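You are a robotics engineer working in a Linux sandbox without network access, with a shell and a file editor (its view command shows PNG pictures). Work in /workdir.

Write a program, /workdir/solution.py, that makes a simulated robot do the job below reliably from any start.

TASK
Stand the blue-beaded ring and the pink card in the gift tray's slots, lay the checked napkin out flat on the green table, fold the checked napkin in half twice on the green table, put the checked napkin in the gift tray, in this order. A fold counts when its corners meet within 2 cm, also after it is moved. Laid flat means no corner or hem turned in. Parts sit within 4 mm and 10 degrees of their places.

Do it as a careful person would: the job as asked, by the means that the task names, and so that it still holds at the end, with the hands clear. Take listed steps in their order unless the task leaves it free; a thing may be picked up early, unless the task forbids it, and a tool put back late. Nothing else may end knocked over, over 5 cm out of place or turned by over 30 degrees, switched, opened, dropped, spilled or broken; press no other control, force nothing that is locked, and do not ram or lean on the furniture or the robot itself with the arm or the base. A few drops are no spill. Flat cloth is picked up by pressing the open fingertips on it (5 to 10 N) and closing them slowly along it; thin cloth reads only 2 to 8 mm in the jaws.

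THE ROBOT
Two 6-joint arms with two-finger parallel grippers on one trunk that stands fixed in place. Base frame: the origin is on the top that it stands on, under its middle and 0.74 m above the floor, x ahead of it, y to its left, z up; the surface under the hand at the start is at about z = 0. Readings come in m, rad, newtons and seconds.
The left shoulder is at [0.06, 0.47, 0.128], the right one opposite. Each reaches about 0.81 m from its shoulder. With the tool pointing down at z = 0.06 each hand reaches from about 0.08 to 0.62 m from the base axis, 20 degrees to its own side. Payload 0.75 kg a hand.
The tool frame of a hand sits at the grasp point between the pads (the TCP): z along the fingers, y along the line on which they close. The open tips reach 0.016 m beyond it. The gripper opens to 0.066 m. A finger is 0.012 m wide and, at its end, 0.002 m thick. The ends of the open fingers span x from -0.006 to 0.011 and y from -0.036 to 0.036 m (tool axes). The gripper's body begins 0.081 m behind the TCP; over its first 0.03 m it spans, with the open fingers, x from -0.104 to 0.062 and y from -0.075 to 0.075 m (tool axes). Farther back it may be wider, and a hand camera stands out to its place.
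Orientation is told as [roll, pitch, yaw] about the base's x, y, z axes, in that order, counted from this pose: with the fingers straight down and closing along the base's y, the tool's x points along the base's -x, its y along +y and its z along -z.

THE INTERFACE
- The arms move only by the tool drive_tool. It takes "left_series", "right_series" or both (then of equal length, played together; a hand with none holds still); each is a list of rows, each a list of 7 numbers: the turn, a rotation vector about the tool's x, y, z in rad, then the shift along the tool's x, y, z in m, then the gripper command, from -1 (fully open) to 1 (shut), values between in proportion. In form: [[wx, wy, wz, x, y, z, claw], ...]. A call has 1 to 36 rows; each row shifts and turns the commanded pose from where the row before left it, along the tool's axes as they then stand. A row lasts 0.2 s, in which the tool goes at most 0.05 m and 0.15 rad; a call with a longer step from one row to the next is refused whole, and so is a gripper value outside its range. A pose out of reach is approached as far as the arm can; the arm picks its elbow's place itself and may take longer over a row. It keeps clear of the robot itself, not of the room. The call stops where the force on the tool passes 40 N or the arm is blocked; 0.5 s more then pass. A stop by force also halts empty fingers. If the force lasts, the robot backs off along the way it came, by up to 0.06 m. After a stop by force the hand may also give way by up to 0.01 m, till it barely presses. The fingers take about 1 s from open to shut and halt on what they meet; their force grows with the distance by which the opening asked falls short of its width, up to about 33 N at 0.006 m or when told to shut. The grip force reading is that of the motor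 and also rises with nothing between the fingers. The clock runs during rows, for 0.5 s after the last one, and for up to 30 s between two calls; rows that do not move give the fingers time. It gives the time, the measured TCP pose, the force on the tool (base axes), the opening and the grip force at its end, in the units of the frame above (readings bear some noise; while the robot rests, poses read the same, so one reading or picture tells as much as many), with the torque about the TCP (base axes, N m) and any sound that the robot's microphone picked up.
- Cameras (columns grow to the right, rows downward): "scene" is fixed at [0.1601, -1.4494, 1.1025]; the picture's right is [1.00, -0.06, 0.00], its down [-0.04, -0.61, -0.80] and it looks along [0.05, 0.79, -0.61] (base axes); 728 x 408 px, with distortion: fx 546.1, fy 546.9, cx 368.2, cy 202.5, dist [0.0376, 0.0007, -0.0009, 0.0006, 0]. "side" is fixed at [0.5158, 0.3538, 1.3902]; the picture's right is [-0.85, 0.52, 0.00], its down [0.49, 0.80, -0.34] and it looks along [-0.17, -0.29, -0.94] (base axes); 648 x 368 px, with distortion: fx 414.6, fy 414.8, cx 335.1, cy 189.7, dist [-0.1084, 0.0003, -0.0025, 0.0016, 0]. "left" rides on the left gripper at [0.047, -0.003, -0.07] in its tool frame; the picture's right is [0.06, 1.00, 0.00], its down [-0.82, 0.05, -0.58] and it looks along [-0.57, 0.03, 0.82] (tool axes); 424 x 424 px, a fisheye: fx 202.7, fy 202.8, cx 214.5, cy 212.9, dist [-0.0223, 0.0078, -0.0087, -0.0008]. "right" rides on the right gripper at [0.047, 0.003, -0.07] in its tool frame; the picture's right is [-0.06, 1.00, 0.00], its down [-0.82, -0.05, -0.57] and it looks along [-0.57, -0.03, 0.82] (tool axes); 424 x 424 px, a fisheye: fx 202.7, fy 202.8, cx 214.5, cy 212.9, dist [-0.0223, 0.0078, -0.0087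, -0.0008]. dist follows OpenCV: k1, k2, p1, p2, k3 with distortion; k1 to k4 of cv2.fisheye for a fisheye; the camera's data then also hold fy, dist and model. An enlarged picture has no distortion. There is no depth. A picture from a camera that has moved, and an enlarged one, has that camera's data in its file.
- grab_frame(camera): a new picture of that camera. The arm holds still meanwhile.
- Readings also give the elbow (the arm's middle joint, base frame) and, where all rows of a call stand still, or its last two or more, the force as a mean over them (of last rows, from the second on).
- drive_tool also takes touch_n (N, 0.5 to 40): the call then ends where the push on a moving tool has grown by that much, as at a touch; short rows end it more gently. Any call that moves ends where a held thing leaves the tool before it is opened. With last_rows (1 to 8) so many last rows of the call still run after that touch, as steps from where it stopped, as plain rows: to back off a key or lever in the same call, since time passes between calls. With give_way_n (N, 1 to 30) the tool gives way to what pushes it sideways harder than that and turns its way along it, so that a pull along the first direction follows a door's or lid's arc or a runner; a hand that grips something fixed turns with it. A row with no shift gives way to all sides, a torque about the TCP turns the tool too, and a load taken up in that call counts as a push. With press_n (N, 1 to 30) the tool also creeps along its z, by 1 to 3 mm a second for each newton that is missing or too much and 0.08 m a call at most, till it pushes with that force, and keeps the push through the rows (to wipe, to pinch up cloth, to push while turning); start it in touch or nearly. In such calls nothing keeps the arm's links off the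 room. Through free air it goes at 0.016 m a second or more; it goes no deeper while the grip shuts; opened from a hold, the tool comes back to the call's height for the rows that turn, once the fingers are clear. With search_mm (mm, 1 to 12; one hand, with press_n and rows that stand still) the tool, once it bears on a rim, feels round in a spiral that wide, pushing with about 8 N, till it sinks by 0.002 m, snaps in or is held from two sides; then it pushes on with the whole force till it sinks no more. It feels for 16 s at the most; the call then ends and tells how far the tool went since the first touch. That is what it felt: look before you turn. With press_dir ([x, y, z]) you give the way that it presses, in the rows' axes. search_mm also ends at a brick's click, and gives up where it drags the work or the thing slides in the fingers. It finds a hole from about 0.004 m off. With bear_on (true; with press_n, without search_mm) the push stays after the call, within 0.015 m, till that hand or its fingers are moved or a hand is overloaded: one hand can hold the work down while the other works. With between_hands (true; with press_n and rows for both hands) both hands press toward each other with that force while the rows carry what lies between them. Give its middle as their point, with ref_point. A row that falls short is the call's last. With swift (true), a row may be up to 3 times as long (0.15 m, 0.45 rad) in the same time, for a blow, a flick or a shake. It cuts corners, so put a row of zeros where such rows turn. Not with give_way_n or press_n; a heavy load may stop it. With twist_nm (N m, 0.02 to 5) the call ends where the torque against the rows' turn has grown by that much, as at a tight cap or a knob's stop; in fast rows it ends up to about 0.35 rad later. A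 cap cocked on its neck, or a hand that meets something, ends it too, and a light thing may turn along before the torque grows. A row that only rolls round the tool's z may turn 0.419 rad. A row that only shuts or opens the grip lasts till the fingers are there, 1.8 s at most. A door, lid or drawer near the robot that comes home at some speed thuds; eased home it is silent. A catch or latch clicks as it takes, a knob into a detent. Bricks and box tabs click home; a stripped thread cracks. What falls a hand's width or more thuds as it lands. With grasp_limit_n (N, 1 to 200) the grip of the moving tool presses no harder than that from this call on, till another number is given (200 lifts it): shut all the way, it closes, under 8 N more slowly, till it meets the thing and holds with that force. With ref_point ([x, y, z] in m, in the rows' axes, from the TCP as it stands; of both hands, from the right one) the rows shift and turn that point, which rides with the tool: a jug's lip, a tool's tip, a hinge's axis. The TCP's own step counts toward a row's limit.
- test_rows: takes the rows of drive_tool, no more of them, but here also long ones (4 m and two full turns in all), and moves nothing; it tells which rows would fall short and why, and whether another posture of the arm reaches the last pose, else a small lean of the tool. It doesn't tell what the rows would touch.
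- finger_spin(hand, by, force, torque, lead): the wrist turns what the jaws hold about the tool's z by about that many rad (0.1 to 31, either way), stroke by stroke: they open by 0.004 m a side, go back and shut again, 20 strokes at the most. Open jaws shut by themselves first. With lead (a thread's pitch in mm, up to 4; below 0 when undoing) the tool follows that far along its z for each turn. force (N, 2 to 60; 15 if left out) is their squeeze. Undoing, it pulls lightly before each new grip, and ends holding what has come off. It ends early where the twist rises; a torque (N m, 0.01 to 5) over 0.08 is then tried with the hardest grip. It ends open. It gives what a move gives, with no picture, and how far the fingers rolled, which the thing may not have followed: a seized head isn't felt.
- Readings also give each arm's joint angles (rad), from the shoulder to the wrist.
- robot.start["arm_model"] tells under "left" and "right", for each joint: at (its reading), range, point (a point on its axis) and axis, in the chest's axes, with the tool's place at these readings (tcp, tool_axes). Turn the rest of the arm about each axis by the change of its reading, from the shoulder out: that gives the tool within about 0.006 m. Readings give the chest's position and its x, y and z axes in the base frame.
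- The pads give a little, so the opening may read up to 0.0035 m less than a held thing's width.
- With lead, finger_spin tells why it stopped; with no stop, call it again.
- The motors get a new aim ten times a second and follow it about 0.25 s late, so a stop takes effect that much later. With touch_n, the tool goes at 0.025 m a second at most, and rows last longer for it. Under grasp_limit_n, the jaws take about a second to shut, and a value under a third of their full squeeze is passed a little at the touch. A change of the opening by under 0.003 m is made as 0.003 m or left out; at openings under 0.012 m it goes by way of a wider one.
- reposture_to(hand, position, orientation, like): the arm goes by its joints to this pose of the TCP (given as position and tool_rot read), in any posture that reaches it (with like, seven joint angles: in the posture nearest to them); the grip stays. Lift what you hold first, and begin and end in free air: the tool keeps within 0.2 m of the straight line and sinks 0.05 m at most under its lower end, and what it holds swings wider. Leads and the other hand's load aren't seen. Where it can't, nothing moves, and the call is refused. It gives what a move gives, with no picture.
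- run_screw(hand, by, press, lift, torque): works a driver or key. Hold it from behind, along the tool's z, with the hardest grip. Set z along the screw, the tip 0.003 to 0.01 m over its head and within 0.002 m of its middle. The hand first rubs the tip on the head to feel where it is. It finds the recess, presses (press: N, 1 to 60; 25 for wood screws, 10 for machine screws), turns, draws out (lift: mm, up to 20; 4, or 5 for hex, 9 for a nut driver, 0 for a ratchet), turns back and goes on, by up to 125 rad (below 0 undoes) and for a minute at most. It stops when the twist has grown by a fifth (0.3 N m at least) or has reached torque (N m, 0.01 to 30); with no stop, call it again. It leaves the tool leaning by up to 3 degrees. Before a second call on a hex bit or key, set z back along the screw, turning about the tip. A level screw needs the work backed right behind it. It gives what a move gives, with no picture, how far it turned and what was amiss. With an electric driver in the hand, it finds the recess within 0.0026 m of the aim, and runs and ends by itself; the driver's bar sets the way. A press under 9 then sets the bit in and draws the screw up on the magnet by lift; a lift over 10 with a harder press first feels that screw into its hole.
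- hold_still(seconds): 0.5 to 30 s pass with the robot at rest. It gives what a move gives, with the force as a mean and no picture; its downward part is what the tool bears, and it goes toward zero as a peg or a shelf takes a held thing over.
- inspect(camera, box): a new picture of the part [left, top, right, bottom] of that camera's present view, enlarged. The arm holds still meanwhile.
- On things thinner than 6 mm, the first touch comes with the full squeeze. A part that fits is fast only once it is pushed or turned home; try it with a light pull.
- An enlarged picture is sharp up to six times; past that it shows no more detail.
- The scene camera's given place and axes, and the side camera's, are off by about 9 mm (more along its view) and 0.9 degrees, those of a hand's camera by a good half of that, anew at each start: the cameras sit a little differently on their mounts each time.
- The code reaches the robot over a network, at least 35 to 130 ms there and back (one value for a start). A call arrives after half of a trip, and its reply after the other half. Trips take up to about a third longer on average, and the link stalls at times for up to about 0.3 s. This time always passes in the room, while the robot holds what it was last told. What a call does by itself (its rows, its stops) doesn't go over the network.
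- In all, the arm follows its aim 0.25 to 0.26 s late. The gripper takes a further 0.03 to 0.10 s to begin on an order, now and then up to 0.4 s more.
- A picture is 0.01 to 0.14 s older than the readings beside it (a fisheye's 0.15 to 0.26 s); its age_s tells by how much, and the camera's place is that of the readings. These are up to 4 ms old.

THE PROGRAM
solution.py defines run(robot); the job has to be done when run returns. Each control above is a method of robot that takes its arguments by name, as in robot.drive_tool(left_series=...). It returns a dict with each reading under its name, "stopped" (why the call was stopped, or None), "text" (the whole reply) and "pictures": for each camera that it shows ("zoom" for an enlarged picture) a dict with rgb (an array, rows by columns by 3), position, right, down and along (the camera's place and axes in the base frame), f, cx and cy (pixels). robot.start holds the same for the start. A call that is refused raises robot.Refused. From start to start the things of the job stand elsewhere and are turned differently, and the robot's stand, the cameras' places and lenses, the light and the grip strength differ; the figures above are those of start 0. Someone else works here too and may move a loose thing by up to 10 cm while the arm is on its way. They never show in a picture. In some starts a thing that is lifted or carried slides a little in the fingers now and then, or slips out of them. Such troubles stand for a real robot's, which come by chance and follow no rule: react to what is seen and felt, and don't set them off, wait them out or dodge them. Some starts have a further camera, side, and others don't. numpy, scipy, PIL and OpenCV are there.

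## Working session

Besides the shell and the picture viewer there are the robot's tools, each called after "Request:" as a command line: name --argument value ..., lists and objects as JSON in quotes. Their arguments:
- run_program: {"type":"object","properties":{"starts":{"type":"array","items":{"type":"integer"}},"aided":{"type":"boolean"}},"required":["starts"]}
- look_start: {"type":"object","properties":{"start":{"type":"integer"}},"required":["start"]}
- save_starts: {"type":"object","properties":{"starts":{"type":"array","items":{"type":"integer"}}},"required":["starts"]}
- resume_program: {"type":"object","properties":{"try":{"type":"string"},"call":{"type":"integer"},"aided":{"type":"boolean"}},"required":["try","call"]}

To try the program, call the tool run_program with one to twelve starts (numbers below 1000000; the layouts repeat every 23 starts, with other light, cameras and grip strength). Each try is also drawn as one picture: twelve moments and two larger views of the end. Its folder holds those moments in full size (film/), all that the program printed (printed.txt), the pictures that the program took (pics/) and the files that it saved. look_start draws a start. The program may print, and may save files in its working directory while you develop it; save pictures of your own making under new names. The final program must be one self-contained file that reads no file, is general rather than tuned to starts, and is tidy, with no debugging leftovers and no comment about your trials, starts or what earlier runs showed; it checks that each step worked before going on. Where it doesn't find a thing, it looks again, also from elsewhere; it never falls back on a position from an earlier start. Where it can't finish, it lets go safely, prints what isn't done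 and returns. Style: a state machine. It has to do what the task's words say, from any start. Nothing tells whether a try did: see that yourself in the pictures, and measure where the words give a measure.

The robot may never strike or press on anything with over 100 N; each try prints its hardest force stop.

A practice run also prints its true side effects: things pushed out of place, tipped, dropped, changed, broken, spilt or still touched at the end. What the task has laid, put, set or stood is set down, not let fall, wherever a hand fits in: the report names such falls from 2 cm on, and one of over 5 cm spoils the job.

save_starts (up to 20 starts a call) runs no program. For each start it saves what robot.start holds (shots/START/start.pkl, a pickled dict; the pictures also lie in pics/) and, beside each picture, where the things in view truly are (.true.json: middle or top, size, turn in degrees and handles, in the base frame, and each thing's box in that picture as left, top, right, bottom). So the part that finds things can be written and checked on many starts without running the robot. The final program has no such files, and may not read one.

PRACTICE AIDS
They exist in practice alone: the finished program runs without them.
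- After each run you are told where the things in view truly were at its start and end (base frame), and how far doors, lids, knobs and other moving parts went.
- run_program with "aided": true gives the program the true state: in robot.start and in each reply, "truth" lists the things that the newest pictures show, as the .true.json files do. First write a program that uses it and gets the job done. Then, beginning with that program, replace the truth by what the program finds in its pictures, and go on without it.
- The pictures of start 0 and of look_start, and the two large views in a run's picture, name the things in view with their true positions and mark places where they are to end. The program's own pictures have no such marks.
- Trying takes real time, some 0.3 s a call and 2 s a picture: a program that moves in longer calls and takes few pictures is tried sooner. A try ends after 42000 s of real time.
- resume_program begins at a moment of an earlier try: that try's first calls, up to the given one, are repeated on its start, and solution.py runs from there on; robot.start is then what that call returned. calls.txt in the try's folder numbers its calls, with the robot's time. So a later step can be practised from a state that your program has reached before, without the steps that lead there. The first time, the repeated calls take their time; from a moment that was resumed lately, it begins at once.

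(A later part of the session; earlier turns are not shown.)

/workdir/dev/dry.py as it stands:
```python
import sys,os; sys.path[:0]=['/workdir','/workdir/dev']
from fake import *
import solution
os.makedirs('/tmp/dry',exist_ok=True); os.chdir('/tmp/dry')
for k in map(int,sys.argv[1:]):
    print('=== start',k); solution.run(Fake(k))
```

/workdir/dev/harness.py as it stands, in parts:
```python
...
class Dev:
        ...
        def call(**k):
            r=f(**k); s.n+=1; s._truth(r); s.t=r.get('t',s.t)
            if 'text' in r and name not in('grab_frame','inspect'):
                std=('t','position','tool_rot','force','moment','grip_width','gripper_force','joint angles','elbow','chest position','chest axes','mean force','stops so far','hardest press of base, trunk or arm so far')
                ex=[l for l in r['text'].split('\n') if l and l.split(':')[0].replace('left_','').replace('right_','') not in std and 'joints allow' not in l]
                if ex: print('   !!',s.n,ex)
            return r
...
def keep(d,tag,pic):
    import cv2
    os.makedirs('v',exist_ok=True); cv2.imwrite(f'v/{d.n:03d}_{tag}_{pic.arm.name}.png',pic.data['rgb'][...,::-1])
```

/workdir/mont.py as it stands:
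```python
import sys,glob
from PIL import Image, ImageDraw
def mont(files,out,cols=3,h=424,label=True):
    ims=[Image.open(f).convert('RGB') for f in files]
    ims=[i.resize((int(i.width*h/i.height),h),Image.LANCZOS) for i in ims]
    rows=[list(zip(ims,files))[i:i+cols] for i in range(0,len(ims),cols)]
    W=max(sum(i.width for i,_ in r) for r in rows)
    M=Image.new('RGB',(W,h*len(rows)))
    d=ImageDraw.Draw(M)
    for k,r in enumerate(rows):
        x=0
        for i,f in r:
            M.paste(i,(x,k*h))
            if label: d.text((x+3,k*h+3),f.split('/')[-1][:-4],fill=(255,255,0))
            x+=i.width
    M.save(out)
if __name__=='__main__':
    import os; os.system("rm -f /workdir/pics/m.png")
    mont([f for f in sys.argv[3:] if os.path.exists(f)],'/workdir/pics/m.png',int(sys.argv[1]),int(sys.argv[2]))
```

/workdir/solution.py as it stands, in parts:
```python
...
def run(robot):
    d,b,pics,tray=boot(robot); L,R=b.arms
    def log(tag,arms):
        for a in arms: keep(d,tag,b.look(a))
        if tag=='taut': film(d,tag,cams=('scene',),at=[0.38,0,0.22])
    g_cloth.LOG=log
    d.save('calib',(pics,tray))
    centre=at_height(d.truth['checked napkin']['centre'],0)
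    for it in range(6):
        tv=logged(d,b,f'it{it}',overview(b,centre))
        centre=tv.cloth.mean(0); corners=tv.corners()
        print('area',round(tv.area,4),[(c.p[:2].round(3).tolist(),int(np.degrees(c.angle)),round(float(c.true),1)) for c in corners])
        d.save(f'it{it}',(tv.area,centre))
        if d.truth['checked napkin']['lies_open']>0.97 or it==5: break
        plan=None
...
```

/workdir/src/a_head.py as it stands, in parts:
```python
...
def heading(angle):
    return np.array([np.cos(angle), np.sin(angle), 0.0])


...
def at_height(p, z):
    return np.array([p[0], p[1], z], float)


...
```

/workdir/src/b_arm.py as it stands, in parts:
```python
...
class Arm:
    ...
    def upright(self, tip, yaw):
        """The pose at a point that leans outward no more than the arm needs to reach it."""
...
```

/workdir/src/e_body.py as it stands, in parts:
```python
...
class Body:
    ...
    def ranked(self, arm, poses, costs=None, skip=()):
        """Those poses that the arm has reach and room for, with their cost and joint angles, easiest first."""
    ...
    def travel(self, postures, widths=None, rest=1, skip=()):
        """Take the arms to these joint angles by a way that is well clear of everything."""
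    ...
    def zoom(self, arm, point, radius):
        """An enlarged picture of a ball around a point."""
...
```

```bash
cd /workdir && cat >> dev/aided.py <<'EOF'

def shots(d,b,tray):
    """close pictures of ring, card and slots"""
    L,R=b.arms; out=[]
    ring,card=(d.truth[k] for k in('blue-beaded ring','pink card'))
    navy=at_height(tray,0.035)+0.1225*heading(tray[2])+0.0575*heading(tray[2]+np.pi/2); pink=navy-0.115*heading(tray[2]+np.pi/2)
    for t,turn,slot,ryaw in((ring,0,navy,0),(ring,np.pi/2,navy,1.5),(card,np.pi/2,pink,0),(card,0,pink,1.5)):
        p=at_height(t['centre'],0.125); yaw=np.radians(t['yaw'])+turn
        cl=b.ranked(L,[L.upright(p,yaw+h) for h in(0,np.pi)]); cr=b.ranked(R,[R.upright(slot+0.06*Z,ryaw)])
        if not cl: continue
        b.travel({L:cl[0].q,R:cr[0].q})
        for a,q,r in((L,np.array(t['centre']),0.07),(R,slot,0.065)):
            z=b.zoom(a,q,r); out.append((a.name,t['name'],z.data,z.q,z.width)); keep(d,'shot',z)
    b.robot=None; pickle.dump((b,out,d.truth,tray),open('shots.pkl','wb')); b.robot=d
EOF
sed -i "s/^    d.save('calib',(pics,tray))/    d.save('calib',(pics,tray)); shots(d,b,tray)/" solution.py; cd /tmp/dry && python3 /workdir/dev/dry.py 1 2>&1 | cut -c1-200 | head -20
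```

```text
=== start 1
[0.    0.745 0.625 0.08  0.615] [ 0.33 -0.33  0.  ] 0
CHECKPOINT calib call 26 t 30.400000000000006 real 1
it0 t 42.6 call 35 real 2 [[0.337, 0.378, 0.01], [0.406, 0.282, 0.001], [0.412, 0.3, 0.028], [0.568, 0.451, 0.001]] 0.21 0.068
area 0.0759 [([0.486, -0.011], 61, 0.6), ([0.55, 0.438], 131, 0.0), ([0.495, 0.396], 58, 0.7), ([0.52, 0.358], 139, 0.0), ([0.694, 0.231], 137, 0.0), ([0.668, 0.169], 130, 0.0), ([0.509, 0.02], 164, 0
CHECKPOINT it0 call 35 t 42.6 real 2
 no trail no way through [[0.57, 0.09, 0.17]]
 no trail no way through [[0.57, 0.09, 0.17]]
 no trail no way through [[0.57, 0.09, 0.17]]
 no trail no way through [[0.57, 0.09, 0.17]]
 no trail no way through [[0.57, 0.09, 0.17]]
 no trail no way through [[0.57, 0.09, 0.17]]
 press [[-0.0, 0.0, -0.0]] [np.int64(0)]
 shut [0.003]
 carried [0.003]
held t 64.80000000000001 call 44 real 5 [[0.337, 0.378, 0.01], [0.406, 0.282, 0.001], [0.412, 0.3, 0.028], [0.568, 0.451, 0.001]] 0.21 0.068
it1 t 71.60000000000002 call 51 real 6 [[0.337, 0.378, 0.01], [0.406, 0.282, 0.001], [0.412, 0.3, 0.028], [0.568, 0.451, 0.001]] 0.21 0.068
area 0.1517 [([0.253, -0.121], 74, 0.6), ([0.373, 0.054], 88, 0.9), ([0.348, 0.068], 112, 0.1), ([0.341, 0.077], 105, 0.0), ([0.304, 0.094], 56, 0.8), ([0.281, 0.094], 64, 0.4), ([0.246, 0.077], 85, 0
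CHECKPOINT it1 call 51 t 71.60000000000002 real 7
pair -1.53 [[0.373, 0.054], [0.331, 0.355]] True
```

Request:
run_program --starts '[1,2,3,4,5,6,8,9,10,11,14,16]' --aided true

```text
start 1: the program ran to its end; ended at 190 s after 115 calls; force stops 0; side effects: none; picture: runs/009_start1/film.png
truly, at the start (base frame, m): blue-beaded ring middle [0.123, 0.258, 0.038], turned 68.0 degrees; pink card middle [0.28, 0.432, 0.038], turned -94.0 degrees; checked napkin middle [0.452, 0.355, 0.023], its own corners [[0.337, 0.378, 0.01], [0.406, 0.282, 0.001], [0.412, 0.3, 0.028], [0.568, 0.451, 0.001]], 21% lying open; green table top [0.33, 0.005, 0.0], turned -90.0 degrees; gift tray top [0.305, -0.33, 0.005], turned -90.0 degrees; gift tray middle [0.33, -0.33, 0.016], turned -90.0 degrees; card stand middle [0.281, 0.431, 0.013], turned -94.0 degrees; ring block middle [0.21, 0.275, 0.015], turned -90.0 degrees; fretwork pane middle [0.142, -0.7, 0.053], turned 0.0 degrees; fretwork pane middle [0.142, -0.75, 0.053], turned 0.0 degrees; pink votive middle [0.28, -0.85, 0.03], turned -90.0 degrees; pane block middle [0.142, -0.775, 0.013], turned -90.0 degrees
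truly, at the end (base frame, m): blue-beaded ring middle [0.123, 0.258, 0.038], turned 68.0 degrees; pink card middle [0.28, 0.432, 0.038], turned -94.0 degrees; checked napkin middle [0.371, 0.051, 0.01], its own corners [[0.251, -0.075, 0.006], [0.36, 0.049, 0.001], [0.482, 0.254, 0.013], [0.369, 0.011, 0.001]], 30% lying open; green table top [0.33, 0.005, 0.0], turned -90.0 degrees; gift tray top [0.305, -0.33, 0.005], turned -90.0 degrees; ring block middle [0.21, 0.275, 0.015], turned -90.0 degrees; gift tray middle [0.33, -0.33, 0.016], turned -90.0 degrees; card stand middle [0.281, 0.431, 0.013], turned -94.0 degrees

start 2: the program ran to its end; ended at 110 s after 68 calls; force stops 0; side effects: none; picture: runs/009_start2/film.png
truly, at the start (base frame, m): blue-beaded ring middle [0.136, 0.321, 0.038], turned 77.0 degrees; pink card middle [0.299, 0.45, 0.038], turned -67.0 degrees; checked napkin middle [0.389, 0.274, 0.025], its own corners [[0.283, 0.302, 0.005], [0.357, 0.209, 0.001], [0.349, 0.209, 0.018], [0.477, 0.369, 0.001]], 22% lying open; green table top [0.33, 0.005, 0.0], turned -90.0 degrees; gift tray top [0.305, -0.33, 0.005], turned -90.0 degrees; gift tray middle [0.33, -0.33, 0.016], turned -90.0 degrees; card stand middle [0.3, 0.45, 0.013], turned -67.0 degrees; ring block middle [0.21, 0.275, 0.015], turned -90.0 degrees; fretwork pane middle [0.142, -0.7, 0.053], turned 0.0 degrees; fretwork pane middle [0.142, -0.75, 0.053], turned 0.0 degrees; pink votive middle [0.28, -0.85, 0.03], turned -90.0 degrees; pane block middle [0.142, -0.775, 0.013], turned -90.0 degrees; fretwork pane middle [0.142, -0.8, 0.053], turned 0.0 degrees
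truly, at the end (base frame, m): blue-beaded ring middle [0.136, 0.321, 0.038], turned 77.0 degrees; pink card middle [0.299, 0.45, 0.038], turned -67.0 degrees; checked napkin middle [0.379, 0.046, 0.009], its own corners [[0.236, -0.031, 0.023], [0.389, 0.081, 0.001], [0.509, 0.193, 0.003], [0.402, 0.118, 0.001]], 30% lying open; green table top [0.33, 0.005, 0.0], turned -90.0 degrees; gift tray top [0.305, -0.33, 0.005], turned -90.0 degrees; ring block middle [0.21, 0.275, 0.015], turned -90.0 degrees; gift tray middle [0.33, -0.33, 0.016], turned -90.0 degrees; card stand middle [0.3, 0.45, 0.013], turned -67.0 degrees

start 3: the program ran to its end; ended at 254 s after 156 calls; force stops 0; side effects: none; picture: runs/009_start3/film.png
truly, at the start (base frame, m): blue-beaded ring middle [0.13, 0.253, 0.038], turned 119.0 degrees; pink card middle [0.211, 0.435, 0.038], turned -80.0 degrees; checked napkin middle [0.406, 0.308, 0.025], its own corners [[0.299, 0.316, 0.018], [0.372, 0.226, 0.001], [0.402, 0.239, 0.015], [0.446, 0.439, 0.005]], 20% lying open; green table top [0.33, 0.005, 0.0], turned -90.0 degrees; gift tray top [0.305, -0.33, 0.005], turned -90.0 degrees; gift tray middle [0.33, -0.33, 0.016], turned -90.0 degrees; ring block middle [0.21, 0.275, 0.015], turned -90.0 degrees; card stand middle [0.212, 0.435, 0.013], turned -80.0 degrees; fretwork pane middle [0.142, -0.7, 0.053], turned 0.0 degrees; fretwork pane middle [0.142, -0.75, 0.053], turned 0.0 degrees; pink votive middle [0.28, -0.85, 0.03], turned -90.0 degrees; pane block middle [0.142, -0.775, 0.013], turned -90.0 degrees; fretwork pane middle [0.142, -0.8, 0.053], turned 0.0 degrees
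truly, at the end (base frame, m): blue-beaded ring middle [0.13, 0.253, 0.038], turned 119.0 degrees; pink card middle [0.211, 0.435, 0.038], turned -80.0 degrees; checked napkin middle [0.28, 0.024, 0.004], its own corners [[0.354, 0.107, 0.003], [0.213, -0.144, 0.002], [0.446, -0.087, 0.001], [0.333, 0.204, 0.001]], 60% lying open; green table top [0.33, 0.005, 0.0], turned -90.0 degrees; gift tray top [0.305, -0.33, 0.005], turned -90.0 degrees; gift tray middle [0.33, -0.33, 0.016], turned -90.0 degrees; ring block middle [0.21, 0.275, 0.015], turned -90.0 degrees

start 4: the program ran to its end; ended at 182 s after 113 calls; force stops 0; side effects: none; picture: runs/009_start4/film.png
truly, at the start (base frame, m): blue-beaded ring middle [0.125, 0.227, 0.038], turned 142.0 degrees; pink card middle [0.256, 0.366, 0.038], turned -102.0 degrees; checked napkin middle [0.385, 0.222, 0.023], its own corners [[0.283, 0.286, 0.006], [0.314, 0.166, 0.001], [0.331, 0.191, 0.015], [0.466, 0.284, 0.001]], 22% lying open; green table top [0.33, -0.045, 0.0], turned -90.0 degrees; gift tray top [0.305, -0.38, 0.005], turned -90.0 degrees; card stand middle [0.257, 0.366, 0.013], turned -102.0 degrees; ring block middle [0.21, 0.225, 0.015], turned -90.0 degrees; gift tray middle [0.33, -0.38, 0.016], turned -90.0 degrees
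truly, at the end (base frame, m): blue-beaded ring middle [0.125, 0.227, 0.038], turned 142.0 degrees; pink card middle [0.256, 0.366, 0.038], turned -102.0 degrees; checked napkin middle [0.323, -0.015, 0.011], its own corners [[0.249, 0.0, 0.001], [0.217, 0.068, 0.001], [0.386, -0.089, 0.004], [0.489, -0.102, 0.015]], 41% lying open; green table top [0.33, -0.045, 0.0], turned -90.0 degrees; gift tray top [0.305, -0.38, 0.005], turned -90.0 degrees; ring block middle [0.21, 0.225, 0.015], turned -90.0 degrees; card stand middle [0.257, 0.366, 0.013], turned -102.0 degrees; gift tray middle [0.33, -0.38, 0.016], turned -90.0 degrees

start 5: the program ran to its end; ended at 33 s after 26 calls; force stops 0; side effects: none; picture: runs/009_start5/film.png
truly, at the start (base frame, m): blue-beaded ring middle [0.07, 0.119, 0.038], turned 49.0 degrees; pink card middle [0.17, 0.267, 0.038], turned -89.0 degrees; checked napkin middle [0.372, 0.411, 0.024], its own corners [[0.279, 0.392, 0.015], [0.359, 0.33, 0.001], [0.353, 0.35, 0.013], [0.389, 0.557, 0.005]], 21% lying open; green table top [0.33, 0.005, 0.0], turned -90.0 degrees; gift tray top [0.305, -0.33, 0.005], turned -90.0 degrees; card stand middle [0.171, 0.267, 0.013], turned -89.0 degrees; ring block middle [0.047, 0.214, 0.015], turned -52.0 degrees; gift tray middle [0.33, -0.33, 0.016], turned -90.0 degrees
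truly, at the end (base frame, m): blue-beaded ring middle [0.07, 0.119, 0.038], turned 49.0 degrees; pink card middle [0.17, 0.267, 0.038], turned -89.0 degrees; checked napkin middle [0.372, 0.411, 0.024], its own corners [[0.279, 0.392, 0.015], [0.359, 0.33, 0.001], [0.353, 0.35, 0.013], [0.389, 0.557, 0.005]], 21% lying open; green table top [0.33, 0.005, 0.0], turned -90.0 degrees; gift tray top [0.305, -0.33, 0.005], turned -90.0 degrees; gift tray middle [0.33, -0.33, 0.016], turned -90.0 degrees; fretwork pane middle [0.142, -0.7, 0.053], turned 0.0 degrees; ring block middle [0.047, 0.214, 0.015], turned -52.0 degrees; card stand middle [0.171, 0.267, 0.013], turned -89.0 degrees; fretwork pane middle [0.142, -0.75, 0.053], turned 0.0 degrees

start 6: the program ran to its end; ended at 190 s after 128 calls; force stops 0; side effects: none; picture: runs/009_start6/film.png
truly, at the start (base frame, m): blue-beaded ring middle [0.127, 0.292, 0.038], turned 159.0 degrees; pink card middle [0.236, 0.428, 0.038], turned -68.0 degrees; checked napkin middle [0.408, 0.293, 0.024], its own corners [[0.302, 0.297, 0.009], [0.389, 0.221, 0.001], [0.391, 0.221, 0.019], [0.433, 0.418, 0.003]], 19% lying open; green table top [0.33, 0.005, 0.0], turned -90.0 degrees; gift tray top [0.305, -0.33, 0.005], turned -90.0 degrees; card stand middle [0.237, 0.429, 0.013], turned -68.0 degrees; ring block middle [0.21, 0.275, 0.015], turned -90.0 degrees; gift tray middle [0.33, -0.33, 0.016], turned -90.0 degrees
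truly, at the end (base frame, m): blue-beaded ring middle [0.127, 0.292, 0.038], turned 159.0 degrees; pink card middle [0.236, 0.428, 0.038], turned -68.0 degrees; checked napkin middle [0.365, -0.159, 0.028], its own corners [[0.336, -0.182, 0.001], [0.35, -0.155, 0.001], [0.449, -0.186, 0.001], [0.41, -0.189, 0.056]], 16% lying open; green table top [0.33, 0.005, 0.0], turned -90.0 degrees; gift tray top [0.305, -0.33, 0.005], turned -90.0 degrees; gift tray middle [0.33, -0.33, 0.016], turned -90.0 degrees; ring block middle [0.21, 0.275, 0.015], turned -90.0 degrees; card stand middle [0.237, 0.429, 0.013], turned -68.0 degrees

start 8: the program ran to its end; ended at 163 s after 110 calls; force stops 0; side effects: none; picture: runs/009_start8/film.png
truly, at the start (base frame, m): blue-beaded ring middle [0.132, 0.288, 0.038], turned -132.0 degrees; pink card middle [0.243, 0.39, 0.038], turned -93.0 degrees; checked napkin middle [0.349, 0.3, 0.021], its own corners [[0.257, 0.347, 0.001], [0.293, 0.229, 0.001], [0.301, 0.239, 0.002], [0.465, 0.389, 0.003]], 23% lying open; green table top [0.33, 0.005, 0.0], turned -90.0 degrees; gift tray top [0.305, -0.33, 0.005], turned -90.0 degrees; card stand middle [0.244, 0.39, 0.013], turned -93.0 degrees; ring block middle [0.21, 0.275, 0.015], turned -90.0 degrees; gift tray middle [0.33, -0.33, 0.016], turned -90.0 degrees
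truly, at the end (base frame, m): blue-beaded ring middle [0.132, 0.288, 0.038], turned -132.0 degrees; pink card middle [0.243, 0.39, 0.038], turned -93.0 degrees; checked napkin middle [0.332, 0.093, 0.008], its own corners [[0.227, -0.128, 0.006], [0.387, 0.095, 0.001], [0.48, 0.248, 0.001], [0.383, 0.094, 0.006]], 38% lying open; green table top [0.33, 0.005, 0.0], turned -90.0 degrees; gift tray top [0.305, -0.33, 0.005], turned -90.0 degrees; ring block middle [0.21, 0.275, 0.015], turned -90.0 degrees; card stand middle [0.244, 0.39, 0.013], turned -93.0 degrees; gift tray middle [0.33, -0.33, 0.016], turned -90.0 degrees

start 9: the program ran to its end; ended at 109 s after 70 calls; force stops 0; side effects: none; picture: runs/009_start9/film.png
truly, at the start (base frame, m): blue-beaded ring middle [0.111, 0.293, 0.038], turned -3.0 degrees; pink card middle [0.261, 0.431, 0.038], turned -65.0 degrees; checked napkin middle [0.443, 0.343, 0.025], its own corners [[0.343, 0.37, 0.004], [0.403, 0.275, 0.001], [0.416, 0.253, 0.051], [0.518, 0.458, 0.002]], 23% lying open; green table top [0.33, 0.005, 0.0], turned -90.0 degrees; gift tray top [0.305, -0.33, 0.005], turned -90.0 degrees; gift tray middle [0.33, -0.33, 0.016], turned -90.0 degrees; card stand middle [0.262, 0.432, 0.013], turned -65.0 degrees; ring block middle [0.21, 0.275, 0.015], turned -90.0 degrees; fretwork pane middle [0.142, -0.7, 0.053], turned 0.0 degrees; fretwork pane middle [0.142, -0.75, 0.053], turned 0.0 degrees; pink votive middle [0.28, -0.85, 0.03], turned -90.0 degrees; pane block middle [0.142, -0.775, 0.013], turned -90.0 degrees; fretwork pane middle [0.142, -0.8, 0.053], turned 0.0 degrees
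truly, at the end (base frame, m): blue-beaded ring middle [0.111, 0.293, 0.038], turned -3.0 degrees; pink card middle [0.261, 0.431, 0.038], turned -65.0 degrees; checked napkin middle [0.37, -0.224, 0.022], its own corners [[0.391, -0.109, 0.001], [0.273, -0.183, 0.001], [0.306, -0.184, 0.001], [0.312, -0.328, 0.006]], 26% lying open; green table top [0.33, 0.005, 0.0], turned -90.0 degrees; gift tray top [0.305, -0.33, 0.005], turned -90.0 degrees; gift tray middle [0.33, -0.33, 0.016], turned -90.0 degrees; ring block middle [0.21, 0.275, 0.015], turned -90.0 degrees

start 10: the program ran to its end; ended at 203 s after 127 calls; force stops 0; side effects: none; picture: runs/009_start10/film.png
truly, at the start (base frame, m): blue-beaded ring middle [0.138, 0.327, 0.038], turned 104.0 degrees; pink card middle [0.226, 0.39, 0.038], turned -91.0 degrees; checked napkin middle [0.428, 0.384, 0.025], its own corners [[0.331, 0.381, 0.003], [0.4, 0.299, 0.001], [0.395, 0.3, 0.001], [0.485, 0.504, 0.001]], 21% lying open; green table top [0.33, 0.005, 0.0], turned -90.0 degrees; gift tray top [0.305, -0.33, 0.005], turned -90.0 degrees; gift tray middle [0.33, -0.33, 0.016], turned -90.0 degrees; card stand middle [0.227, 0.39, 0.013], turned -91.0 degrees; ring block middle [0.21, 0.275, 0.015], turned -90.0 degrees; fretwork pane middle [0.142, -0.7, 0.053], turned 0.0 degrees; fretwork pane middle [0.142, -0.75, 0.053], turned 0.0 degrees; pink votive middle [0.28, -0.85, 0.03], turned -90.0 degrees; pane block middle [0.142, -0.775, 0.013], turned -90.0 degrees; fretwork pane middle [0.142, -0.8, 0.053], turned 0.0 degrees
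truly, at the end (base frame, m): blue-beaded ring middle [0.138, 0.327, 0.038], turned 104.0 degrees; pink card middle [0.226, 0.39, 0.038], turned -91.0 degrees; checked napkin middle [0.469, 0.023, 0.005], its own corners [[0.338, -0.032, 0.001], [0.496, 0.247, 0.005], [0.327, 0.061, 0.007], [0.496, -0.21, 0.019]], 49% lying open; green table top [0.33, 0.005, 0.0], turned -90.0 degrees; gift tray top [0.305, -0.33, 0.005], turned -90.0 degrees; gift tray middle [0.33, -0.33, 0.016], turned -90.0 degrees; ring block middle [0.21, 0.275, 0.015], turned -90.0 degrees; card stand middle [0.227, 0.39, 0.013], turned -91.0 degrees

start 11: the program ran to its end; ended at 33 s after 26 calls; force stops 0; side effects: none; picture: runs/009_start11/film.png
truly, at the start (base frame, m): blue-beaded ring middle [0.014, 0.226, 0.038], turned 5.0 degrees; pink card middle [0.165, 0.298, 0.038], turned -79.0 degrees; checked napkin middle [0.397, 0.376, 0.025], its own corners [[0.309, 0.441, 0.011], [0.313, 0.323, 0.001], [0.364, 0.337, 0.031], [0.504, 0.446, 0.001]], 21% lying open; green table top [0.33, 0.005, 0.0], turned -90.0 degrees; gift tray top [0.305, -0.33, 0.005], turned -90.0 degrees; gift tray middle [0.33, -0.33, 0.016], turned -90.0 degrees; card stand middle [0.166, 0.298, 0.013], turned -79.0 degrees; fretwork pane middle [0.142, -0.7, 0.053], turned 0.0 degrees; fretwork pane middle [0.142, -0.75, 0.053], turned 0.0 degrees; ring block middle [0.077, 0.227, 0.015], turned -97.0 degrees; pink votive middle [0.28, -0.85, 0.03], turned -90.0 degrees; pane block middle [0.142, -0.775, 0.013], turned -90.0 degrees; fretwork pane middle [0.142, -0.8, 0.053], turned 0.0 degrees
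truly, at the end (base frame, m): blue-beaded ring middle [0.014, 0.226, 0.038], turned 5.0 degrees; pink card middle [0.165, 0.298, 0.038], turned -79.0 degrees; checked napkin middle [0.397, 0.376, 0.025], its own corners [[0.309, 0.441, 0.011], [0.313, 0.323, 0.001], [0.364, 0.337, 0.031], [0.504, 0.446, 0.001]], 21% lying open; green table top [0.33, 0.005, 0.0], turned -90.0 degrees; gift tray top [0.305, -0.33, 0.005], turned -90.0 degrees; gift tray middle [0.33, -0.33, 0.016], turned -90.0 degrees; fretwork pane middle [0.142, -0.7, 0.053], turned 0.0 degrees; ring block middle [0.077, 0.227, 0.015], turned -97.0 degrees; fretwork pane middle [0.142, -0.75, 0.053], turned 0.0 degrees

start 14: the program ran to its end; ended at 191 s after 116 calls; force stops 0; side effects: none; picture: runs/009_start14/film.png
truly, at the start (base frame, m): blue-beaded ring middle [0.122, 0.279, 0.038], turned -109.0 degrees; pink card middle [0.303, 0.461, 0.038], turned -98.0 degrees; checked napkin middle [0.377, 0.292, 0.024], its own corners [[0.292, 0.347, 0.001], [0.303, 0.234, 0.001], [0.319, 0.251, 0.008], [0.514, 0.358, 0.006]], 21% lying open; green table top [0.33, 0.005, 0.0], turned -90.0 degrees; gift tray top [0.305, -0.33, 0.005], turned -90.0 degrees; gift tray middle [0.33, -0.33, 0.016], turned -90.0 degrees; card stand middle [0.304, 0.461, 0.013], turned -98.0 degrees; ring block middle [0.21, 0.275, 0.015], turned -90.0 degrees; fretwork pane middle [0.142, -0.7, 0.053], turned 0.0 degrees; fretwork pane middle [0.142, -0.75, 0.053], turned 0.0 degrees; pink votive middle [0.28, -0.85, 0.03], turned -90.0 degrees; pane block middle [0.142, -0.775, 0.013], turned -90.0 degrees; fretwork pane middle [0.142, -0.8, 0.053], turned 0.0 degrees
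truly, at the end (base frame, m): blue-beaded ring middle [0.122, 0.279, 0.038], turned -109.0 degrees; pink card middle [0.303, 0.461, 0.038], turned -98.0 degrees; checked napkin middle [0.392, -0.014, 0.008], its own corners [[0.508, -0.208, 0.001], [0.388, -0.005, 0.001], [0.264, 0.192, 0.009], [0.405, 0.035, 0.001]], 31% lying open; green table top [0.33, 0.005, 0.0], turned -90.0 degrees; gift tray top [0.305, -0.33, 0.005], turned -90.0 degrees; gift tray middle [0.33, -0.33, 0.016], turned -90.0 degrees; ring block middle [0.21, 0.275, 0.015], turned -90.0 degrees; card stand middle [0.304, 0.461, 0.013], turned -98.0 degrees

start 16: the program ran to its end; ended at 133 s after 79 calls; force stops 0; side effects: gift napkin is still touched; picture: runs/009_start16/film.png
truly, at the start (base frame, m): blue-beaded ring middle [0.129, 0.232, 0.038], turned -4.0 degrees; pink card middle [0.18, 0.417, 0.038], turned -123.0 degrees; checked napkin middle [0.391, 0.37, 0.023], its own corners [[0.298, 0.409, 0.031], [0.341, 0.32, 0.001], [0.354, 0.296, 0.045], [0.473, 0.469, 0.001]], 24% lying open; green table top [0.33, 0.005, 0.0], turned -90.0 degrees; gift tray top [0.305, -0.33, 0.005], turned -90.0 degrees; gift tray middle [0.33, -0.33, 0.016], turned -90.0 degrees; ring block middle [0.21, 0.275, 0.015], turned -90.0 degrees; card stand middle [0.181, 0.416, 0.013], turned -123.0 degrees; fretwork pane middle [0.142, -0.7, 0.053], turned 0.0 degrees; fretwork pane middle [0.142, -0.75, 0.053], turned 0.0 degrees; pink votive middle [0.28, -0.85, 0.03], turned -90.0 degrees; pane block middle [0.142, -0.775, 0.013], turned -90.0 degrees; fretwork pane middle [0.142, -0.8, 0.053], turned 0.0 degrees
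truly, at the end (base frame, m): blue-beaded ring middle [0.129, 0.232, 0.038], turned -4.0 degrees; pink card middle [0.18, 0.417, 0.038], turned -123.0 degrees; checked napkin middle [0.399, 0.055, 0.007], its own corners [[0.368, 0.124, 0.001], [0.321, -0.054, 0.005], [0.477, 0.149, 0.007], [0.537, 0.206, 0.003]], 39% lying open; green table top [0.33, 0.005, 0.0], turned -90.0 degrees; gift tray top [0.305, -0.33, 0.005], turned -90.0 degrees; gift tray middle [0.33, -0.33, 0.016], turned -90.0 degrees; ring block middle [0.21, 0.275, 0.015], turned -90.0 degrees; card stand middle [0.181, 0.416, 0.013], turned -123.0 degrees
```

```bash
cd /workdir; cat > dev/brief.sh <<'EOF'
#!/bin/bash
# brief.sh RUN : compact log of each start
for d in $(ls -dv /workdir/runs/$1_start*); do echo "== ${d##*start}: $(grep -v '^area\|^CHECK\|^\[\|^  File\|^    \|^Traceback\|^  taut\|^held\|^ press' $d/out.txt | sed 's/np.float64//g; s/array//g; s/[][(),]//g; s/  */ /g; s/^\(it[0-9]\|held\) t \([0-9.]*\) call.* \([0-9.]*\) [0-9.]*$/\1 open\3/; s/ no \(spread\|trail\).*/ no/; s/^pair \([-0-9.]*\) .* \(True\|False\)/pair\1 \2/' | uniq | cut -c1-${2:-110} | tr '\n' '|')"; done
EOF
bash dev/brief.sh 009 130; grep -h 'taut\|press' runs/009_start{3,8}/out.txt | sed 's/np.float64//g; s/[][(),]//g' | head -60
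```

```text
== 1: it0 open0.21| shut 0.0059| carried 0.002|it1 open0.12|pair-0.14 False| shut 0.0|it2 open0.26| shut 0.0017| carried 0.0013|it3 open0.39| shut 0.0063| carried 0.0023|it4 open0.3|pair-0.76 True| shut 0.0069 0.0|it5 open0.3|
== 2: it0 open0.22| shut 0.0077| carried 0.0031|it1 open0.3|pair-0.68 True| shut 0.0061 0.0052| !! 62 'stopped in row 4 left hand: the held thing left the tool; the commanded pose is now the measured one'|stopped stopped in row 4 left hand: the held thing left the tool; the commanded pose is now the measured one|it2 open0.3|a_head.Trouble: no corner of the napkin is within reach|
== 3: it0 open0.2| shut 0.0017| carried 0.0014|it1 open0.35|pair-0.57 True| shut 0.0025 0.002| span 0.403| carried 0.0022 0.002|it2 open0.5|pair-0.78 True| shut 0.0045 0.0034| span 0.399| carried 0.0022 0.0017|it3 open0.49| shut 0.0017| carried 0.0017|it4 open0.48|pair0.02 True| shut 0.005 0.0045| span 0.342| carried 0.0022 0.002|it5 open0.6|
== 4: it0 open0.22| shut 0.0014| carried 0.0014|it1 open0.4| shut 0.0063| carried 0.0017|it2 open0.47| shut 0.0034| !! 75 'stopped in row 4 right hand: the held thing left the tool; the commanded pose is now the measured one'|stopped stopped in row 4 right hand: the held thing left the tool; the commanded pose is now the measured one|it3 open0.48|pair0.09 True| shut 0.0024 0.0063| !! 90 'stopped in row 4 left hand: the held thing left the tool; the commanded pose is now the measured one'|stopped stopped in row 4 left hand: the held thing left the tool; the commanded pose is now the measured one|it4 open0.49| shut 0.0057| carried 0.0017|it5 open0.41|
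== 5: a_head.Trouble: no free way for the arms|
== 6: it0 open0.19| shut 0.0039| carried 0.0026|it1 open0.39|pair-0.31 True| shut 0.0024 0.0019| span 0.311| carried 0.0026 0.0017|it2 open0.79|pair-1.52 True| shut 0.0024 0.0027| !! 88 'stopped in row 4 right hand: the held thing left the tool; the commanded pose is now the measured one'|stopped stopped in row 4 right hand: the held thing left the tool; the commanded pose is now the measured one|it3 open0.74|pair-1.94 True| shut 0.0032 0.0024| !! 104 'stopped in row 4 left hand: the held thing left the tool; the commanded pose is now the measured one'|stopped stopped in row 4 left hand: the held thing left the tool; the commanded pose is now the measured one|it4 open0.74|pair-1.81 True| shut 0.0027 0.0058| !! 122 'stopped in row 2 left hand: the held thing left the tool; the commanded pose is now the measured one'|stopped stopped in row 2 left hand: the held thing left the tool; the commanded pose is now the measured one|it5 open0.16|
== 8: it0 open0.23| shut 0.0|it1 open0.23| shut 0.0088| !! 57 'stopped in row 27 left hand: the held thing left the tool; the commanded pose is now the measured one'|stopped stopped in row 27 left hand: the held thing left the tool; the commanded pose is now the measured one|it2 open0.19| shut 0.0018| carried 0.0018|it3 open0.36|pair-0.39 True| shut 0.0042 0.0018| !! 88 'stopped in row 4 left hand: the held thing left the tool; the commanded pose is now the measured one'|stopped stopped in row 4 left hand: the held thing left the tool; the commanded pose is now the measured one|it4 open0.37|pair-0.51 True| shut 0.007 0.0059| !! 104 'stopped in row 4 right hand: the held thing left the tool; the commanded pose is now the measured one'|stopped stopped in row 4 right hand: the held thing left the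 tool; the commanded pose is now the measured one|it5 open0.38|
== 9: it0 open0.23| shut 0.0029| carried 0.0017|it1 open0.44|pair-0.9 True| shut 0.007 0.0067|stopped no way through 0.23 0.19 0.01 0.23 -0.19 0.01| !! 68 "right hand out of reach approached as far as the arm can: row 1 row 1: the arm can't take that pose from this posture; sho|a_head.Trouble: no way through 0.23 0.19 0.01 0.23 -0.19 0.01||During handling of the above exception another exception occurred:||e_body.Stopped: a row fell short|
== 10: it0 open0.21| shut 0.0049| carried 0.0018|it1 open0.42| shut 0.0|it2 open0.44|pair-0.46 True| shut 0.0053 0.0035| !! 77 'stopped in row 4 left hand: the held thing left the tool; the commanded pose is now the measured one'|stopped stopped in row 4 left hand: the held thing left the tool; the commanded pose is now the measured one|it3 open0.46| no|pair-0.11 False| no|pair0.24 False|pair0.27 True| shut 0.0018 0.008| span 0.401| carried 0.0021 0.0018|it4 open0.49|pair-1.4 True| shut 0.0 0.0059|it5 open0.49|
== 11: a_head.Trouble: no free way for the arms|
== 14: it0 open0.21| shut 0.0034| carried 0.0015|it1 open0.35|pair-0.06 True| shut 0.0037 0.0019| !! 68 'stopped in row 13 left hand: the held thing left the tool; the commanded pose is now the measured one'|stopped stopped in row 13 left hand: the held thing left the tool; the commanded pose is now the measured one|it2 open0.22| shut 0.0043| carried 0.0037|it3 open0.31| shut 0.0056| !! 98 'stopped in row 5 right hand: the held thing left the tool; the commanded pose is now the measured one'|stopped stopped in row 5 right hand: the held thing left the tool; the commanded pose is now the measured one|it4 open0.31| no| shut 0.0043| !! 111 'stopped in row 4 left hand: the held thing left the tool; the commanded pose is now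 the measured one'|stopped stopped in row 4 left hand: the held thing left the tool; the commanded pose is now the measured one|it5 open0.31|
== 16: it0 open0.24| shut 0.0062| carried 0.0019|it1 open0.39| shut 0.0034| !! 65 'stopped in row 3 right hand: the held thing left the tool; the commanded pose is now the measured one'|stopped stopped in row 3 right hand: the held thing left the tool; the commanded pose is now the measured one|it2 open0.4|pair-0.88 True| !! 77 'stopped in row 1 right hand: the held thing left the tool; the commanded pose is now the measured one'|e_body.Stopped: stopped in row 1 right hand: the held thing left the tool; the commanded pose is now the measured one|
 press 0.7 0.4 1.0 17.0
 press -1.0 0.6 -3.1 0.0 -0.2 0.0 14.0 14.0
  taut 0.348 0.3465 -1.0 1.0 0.0022 0.002
  taut 0.366 0.3623 -3.0 2.0 0.0022 0.002
  taut 0.384 0.3783 -2.0 4.0 0.0022 0.002
  taut 0.402 0.3897 -8.0 7.0 0.0022 0.002
  taut 0.42 0.403 -8.0 9.0 0.0022 0.002
 press -0.8 0.1 -1.9 -0.0 -0.4 -0.7 9.0 17.0
  taut 0.346 0.3461 -4.0 5.0 0.0022 0.002
  taut 0.364 0.3623 -7.0 4.0 0.0022 0.002
  taut 0.382 0.3771 -2.0 4.0 0.0022 0.0017
  taut 0.4 0.3897 -6.0 5.0 0.0022 0.0017
  taut 0.418 0.3989 -14.0 10.0 0.0022 0.0017
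 press -0.5 -0.6 -1.1 14.0
 press -0.0 0.4 0.1 -1.1 0.6 0.1 15.0 12.0
  taut 0.324 0.3212 -8.0 6.0 0.0022 0.002
  taut 0.342 0.3333 -4.0 5.0 0.0025 0.002
  taut 0.36 0.3424 -7.0 8.0 0.0025 0.002
 press 0.8 -0.1 2.7 18.0
 press 0.8 -0.5 4.4 29.0
 press 1.1 -0.6 2.4 18.0
 press -0.9 -0.7 1.7 0.0 0.8 0.7 16.0 7.0
 press 0.2 -0.8 1.4 0.4 0.2 1.3 17.0 12.0
```

```bash
cd /workdir && ls runs/009_start6/v | tr '\n' ' '; sed -n 84,92p runs/009_start6/calls.txt | cut -c1-200; python3 mont.py 6 320 runs/009_start6/v/0{7,8}*_{top,press_*,shut_*}.png runs/009_start6/v/09*_top.png runs/009_start6/v/{09,10}*_{press_*,shut_*}.png runs/009_start6/v/10*top.png
```

```text
028_shot_left.png 029_shot_right.png 031_shot_left.png 032_shot_right.png 035_it0.pkl 035_it0_top.png 040_press_left.png 042_shut_left.png 048_open_left.png 052_it1.pkl 052_it1_top.png 058_press_left.png 059_press_right.png 061_shut_left.png 062_shut_right.png 067_taut_scene.png 072_open_left.png 073_open_right.png 077_it2.pkl 077_it2_top.png 083_press_left.png 084_press_right.png 086_shut_left.png 087_shut_right.png 094_it3.pkl 094_it3_top.png 099_press_left.png 100_press_right.png 102_shut_left.png 103_shut_right.png 110_it4.pkl 110_it4_top.png 115_press_left.png 116_press_right.png 118_shut_left.png 119_shut_right.png 128_it5.pkl 128_it5_top.png 84 135.6 s grab_frame
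85 137.5 s drive_tool
86 137.6 s grab_frame
87 137.7 s grab_frame
88 139.4 s drive_tool
89 140.2 s reposture_to
90 141.1 s reposture_to
91 142.4 s drive_tool
92 145.9 s drive_tool
```

View /workdir/pics/m.png

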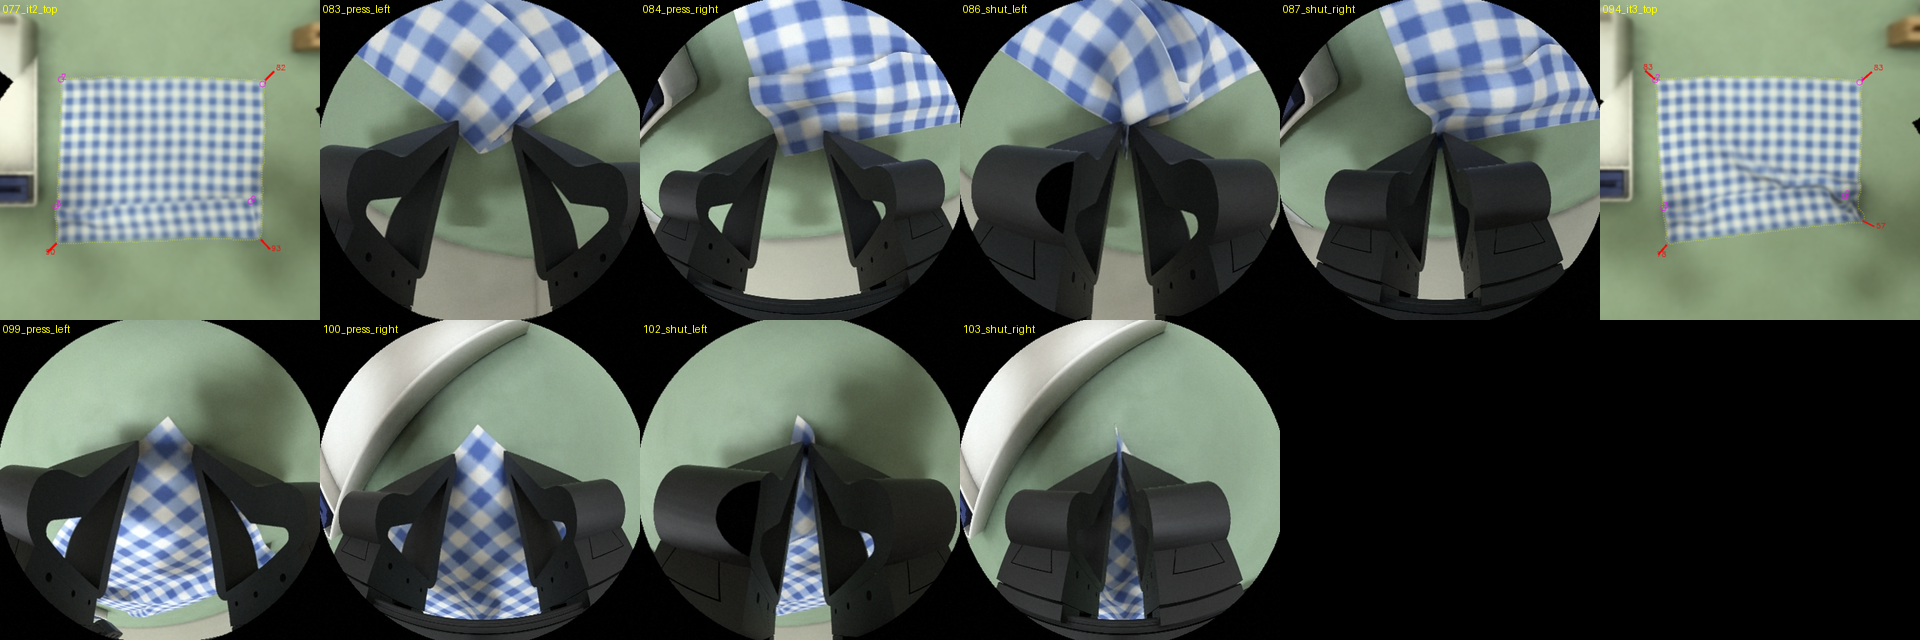

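```bash
cd /workdir && grep '^it2' runs/009_start6/out.txt; python3 mont.py 6 320 runs/009_start3/v/*it[1-5]_top.png runs/009_start3/v/*taut_scene.png runs/009_start6/v/*it1_top.png runs/009_start6/v/*taut* runs/009_start{1,2,4,9,10,14,16}/v/*it1_top.png
```

```text
it2 t 125.1 call 77 real 661 [[0.481, 0.156, 0.002], [0.283, 0.176, 0.001], [0.275, -0.164, 0.001], [0.489, -0.173, 0.001]] 0.79 0.014
```

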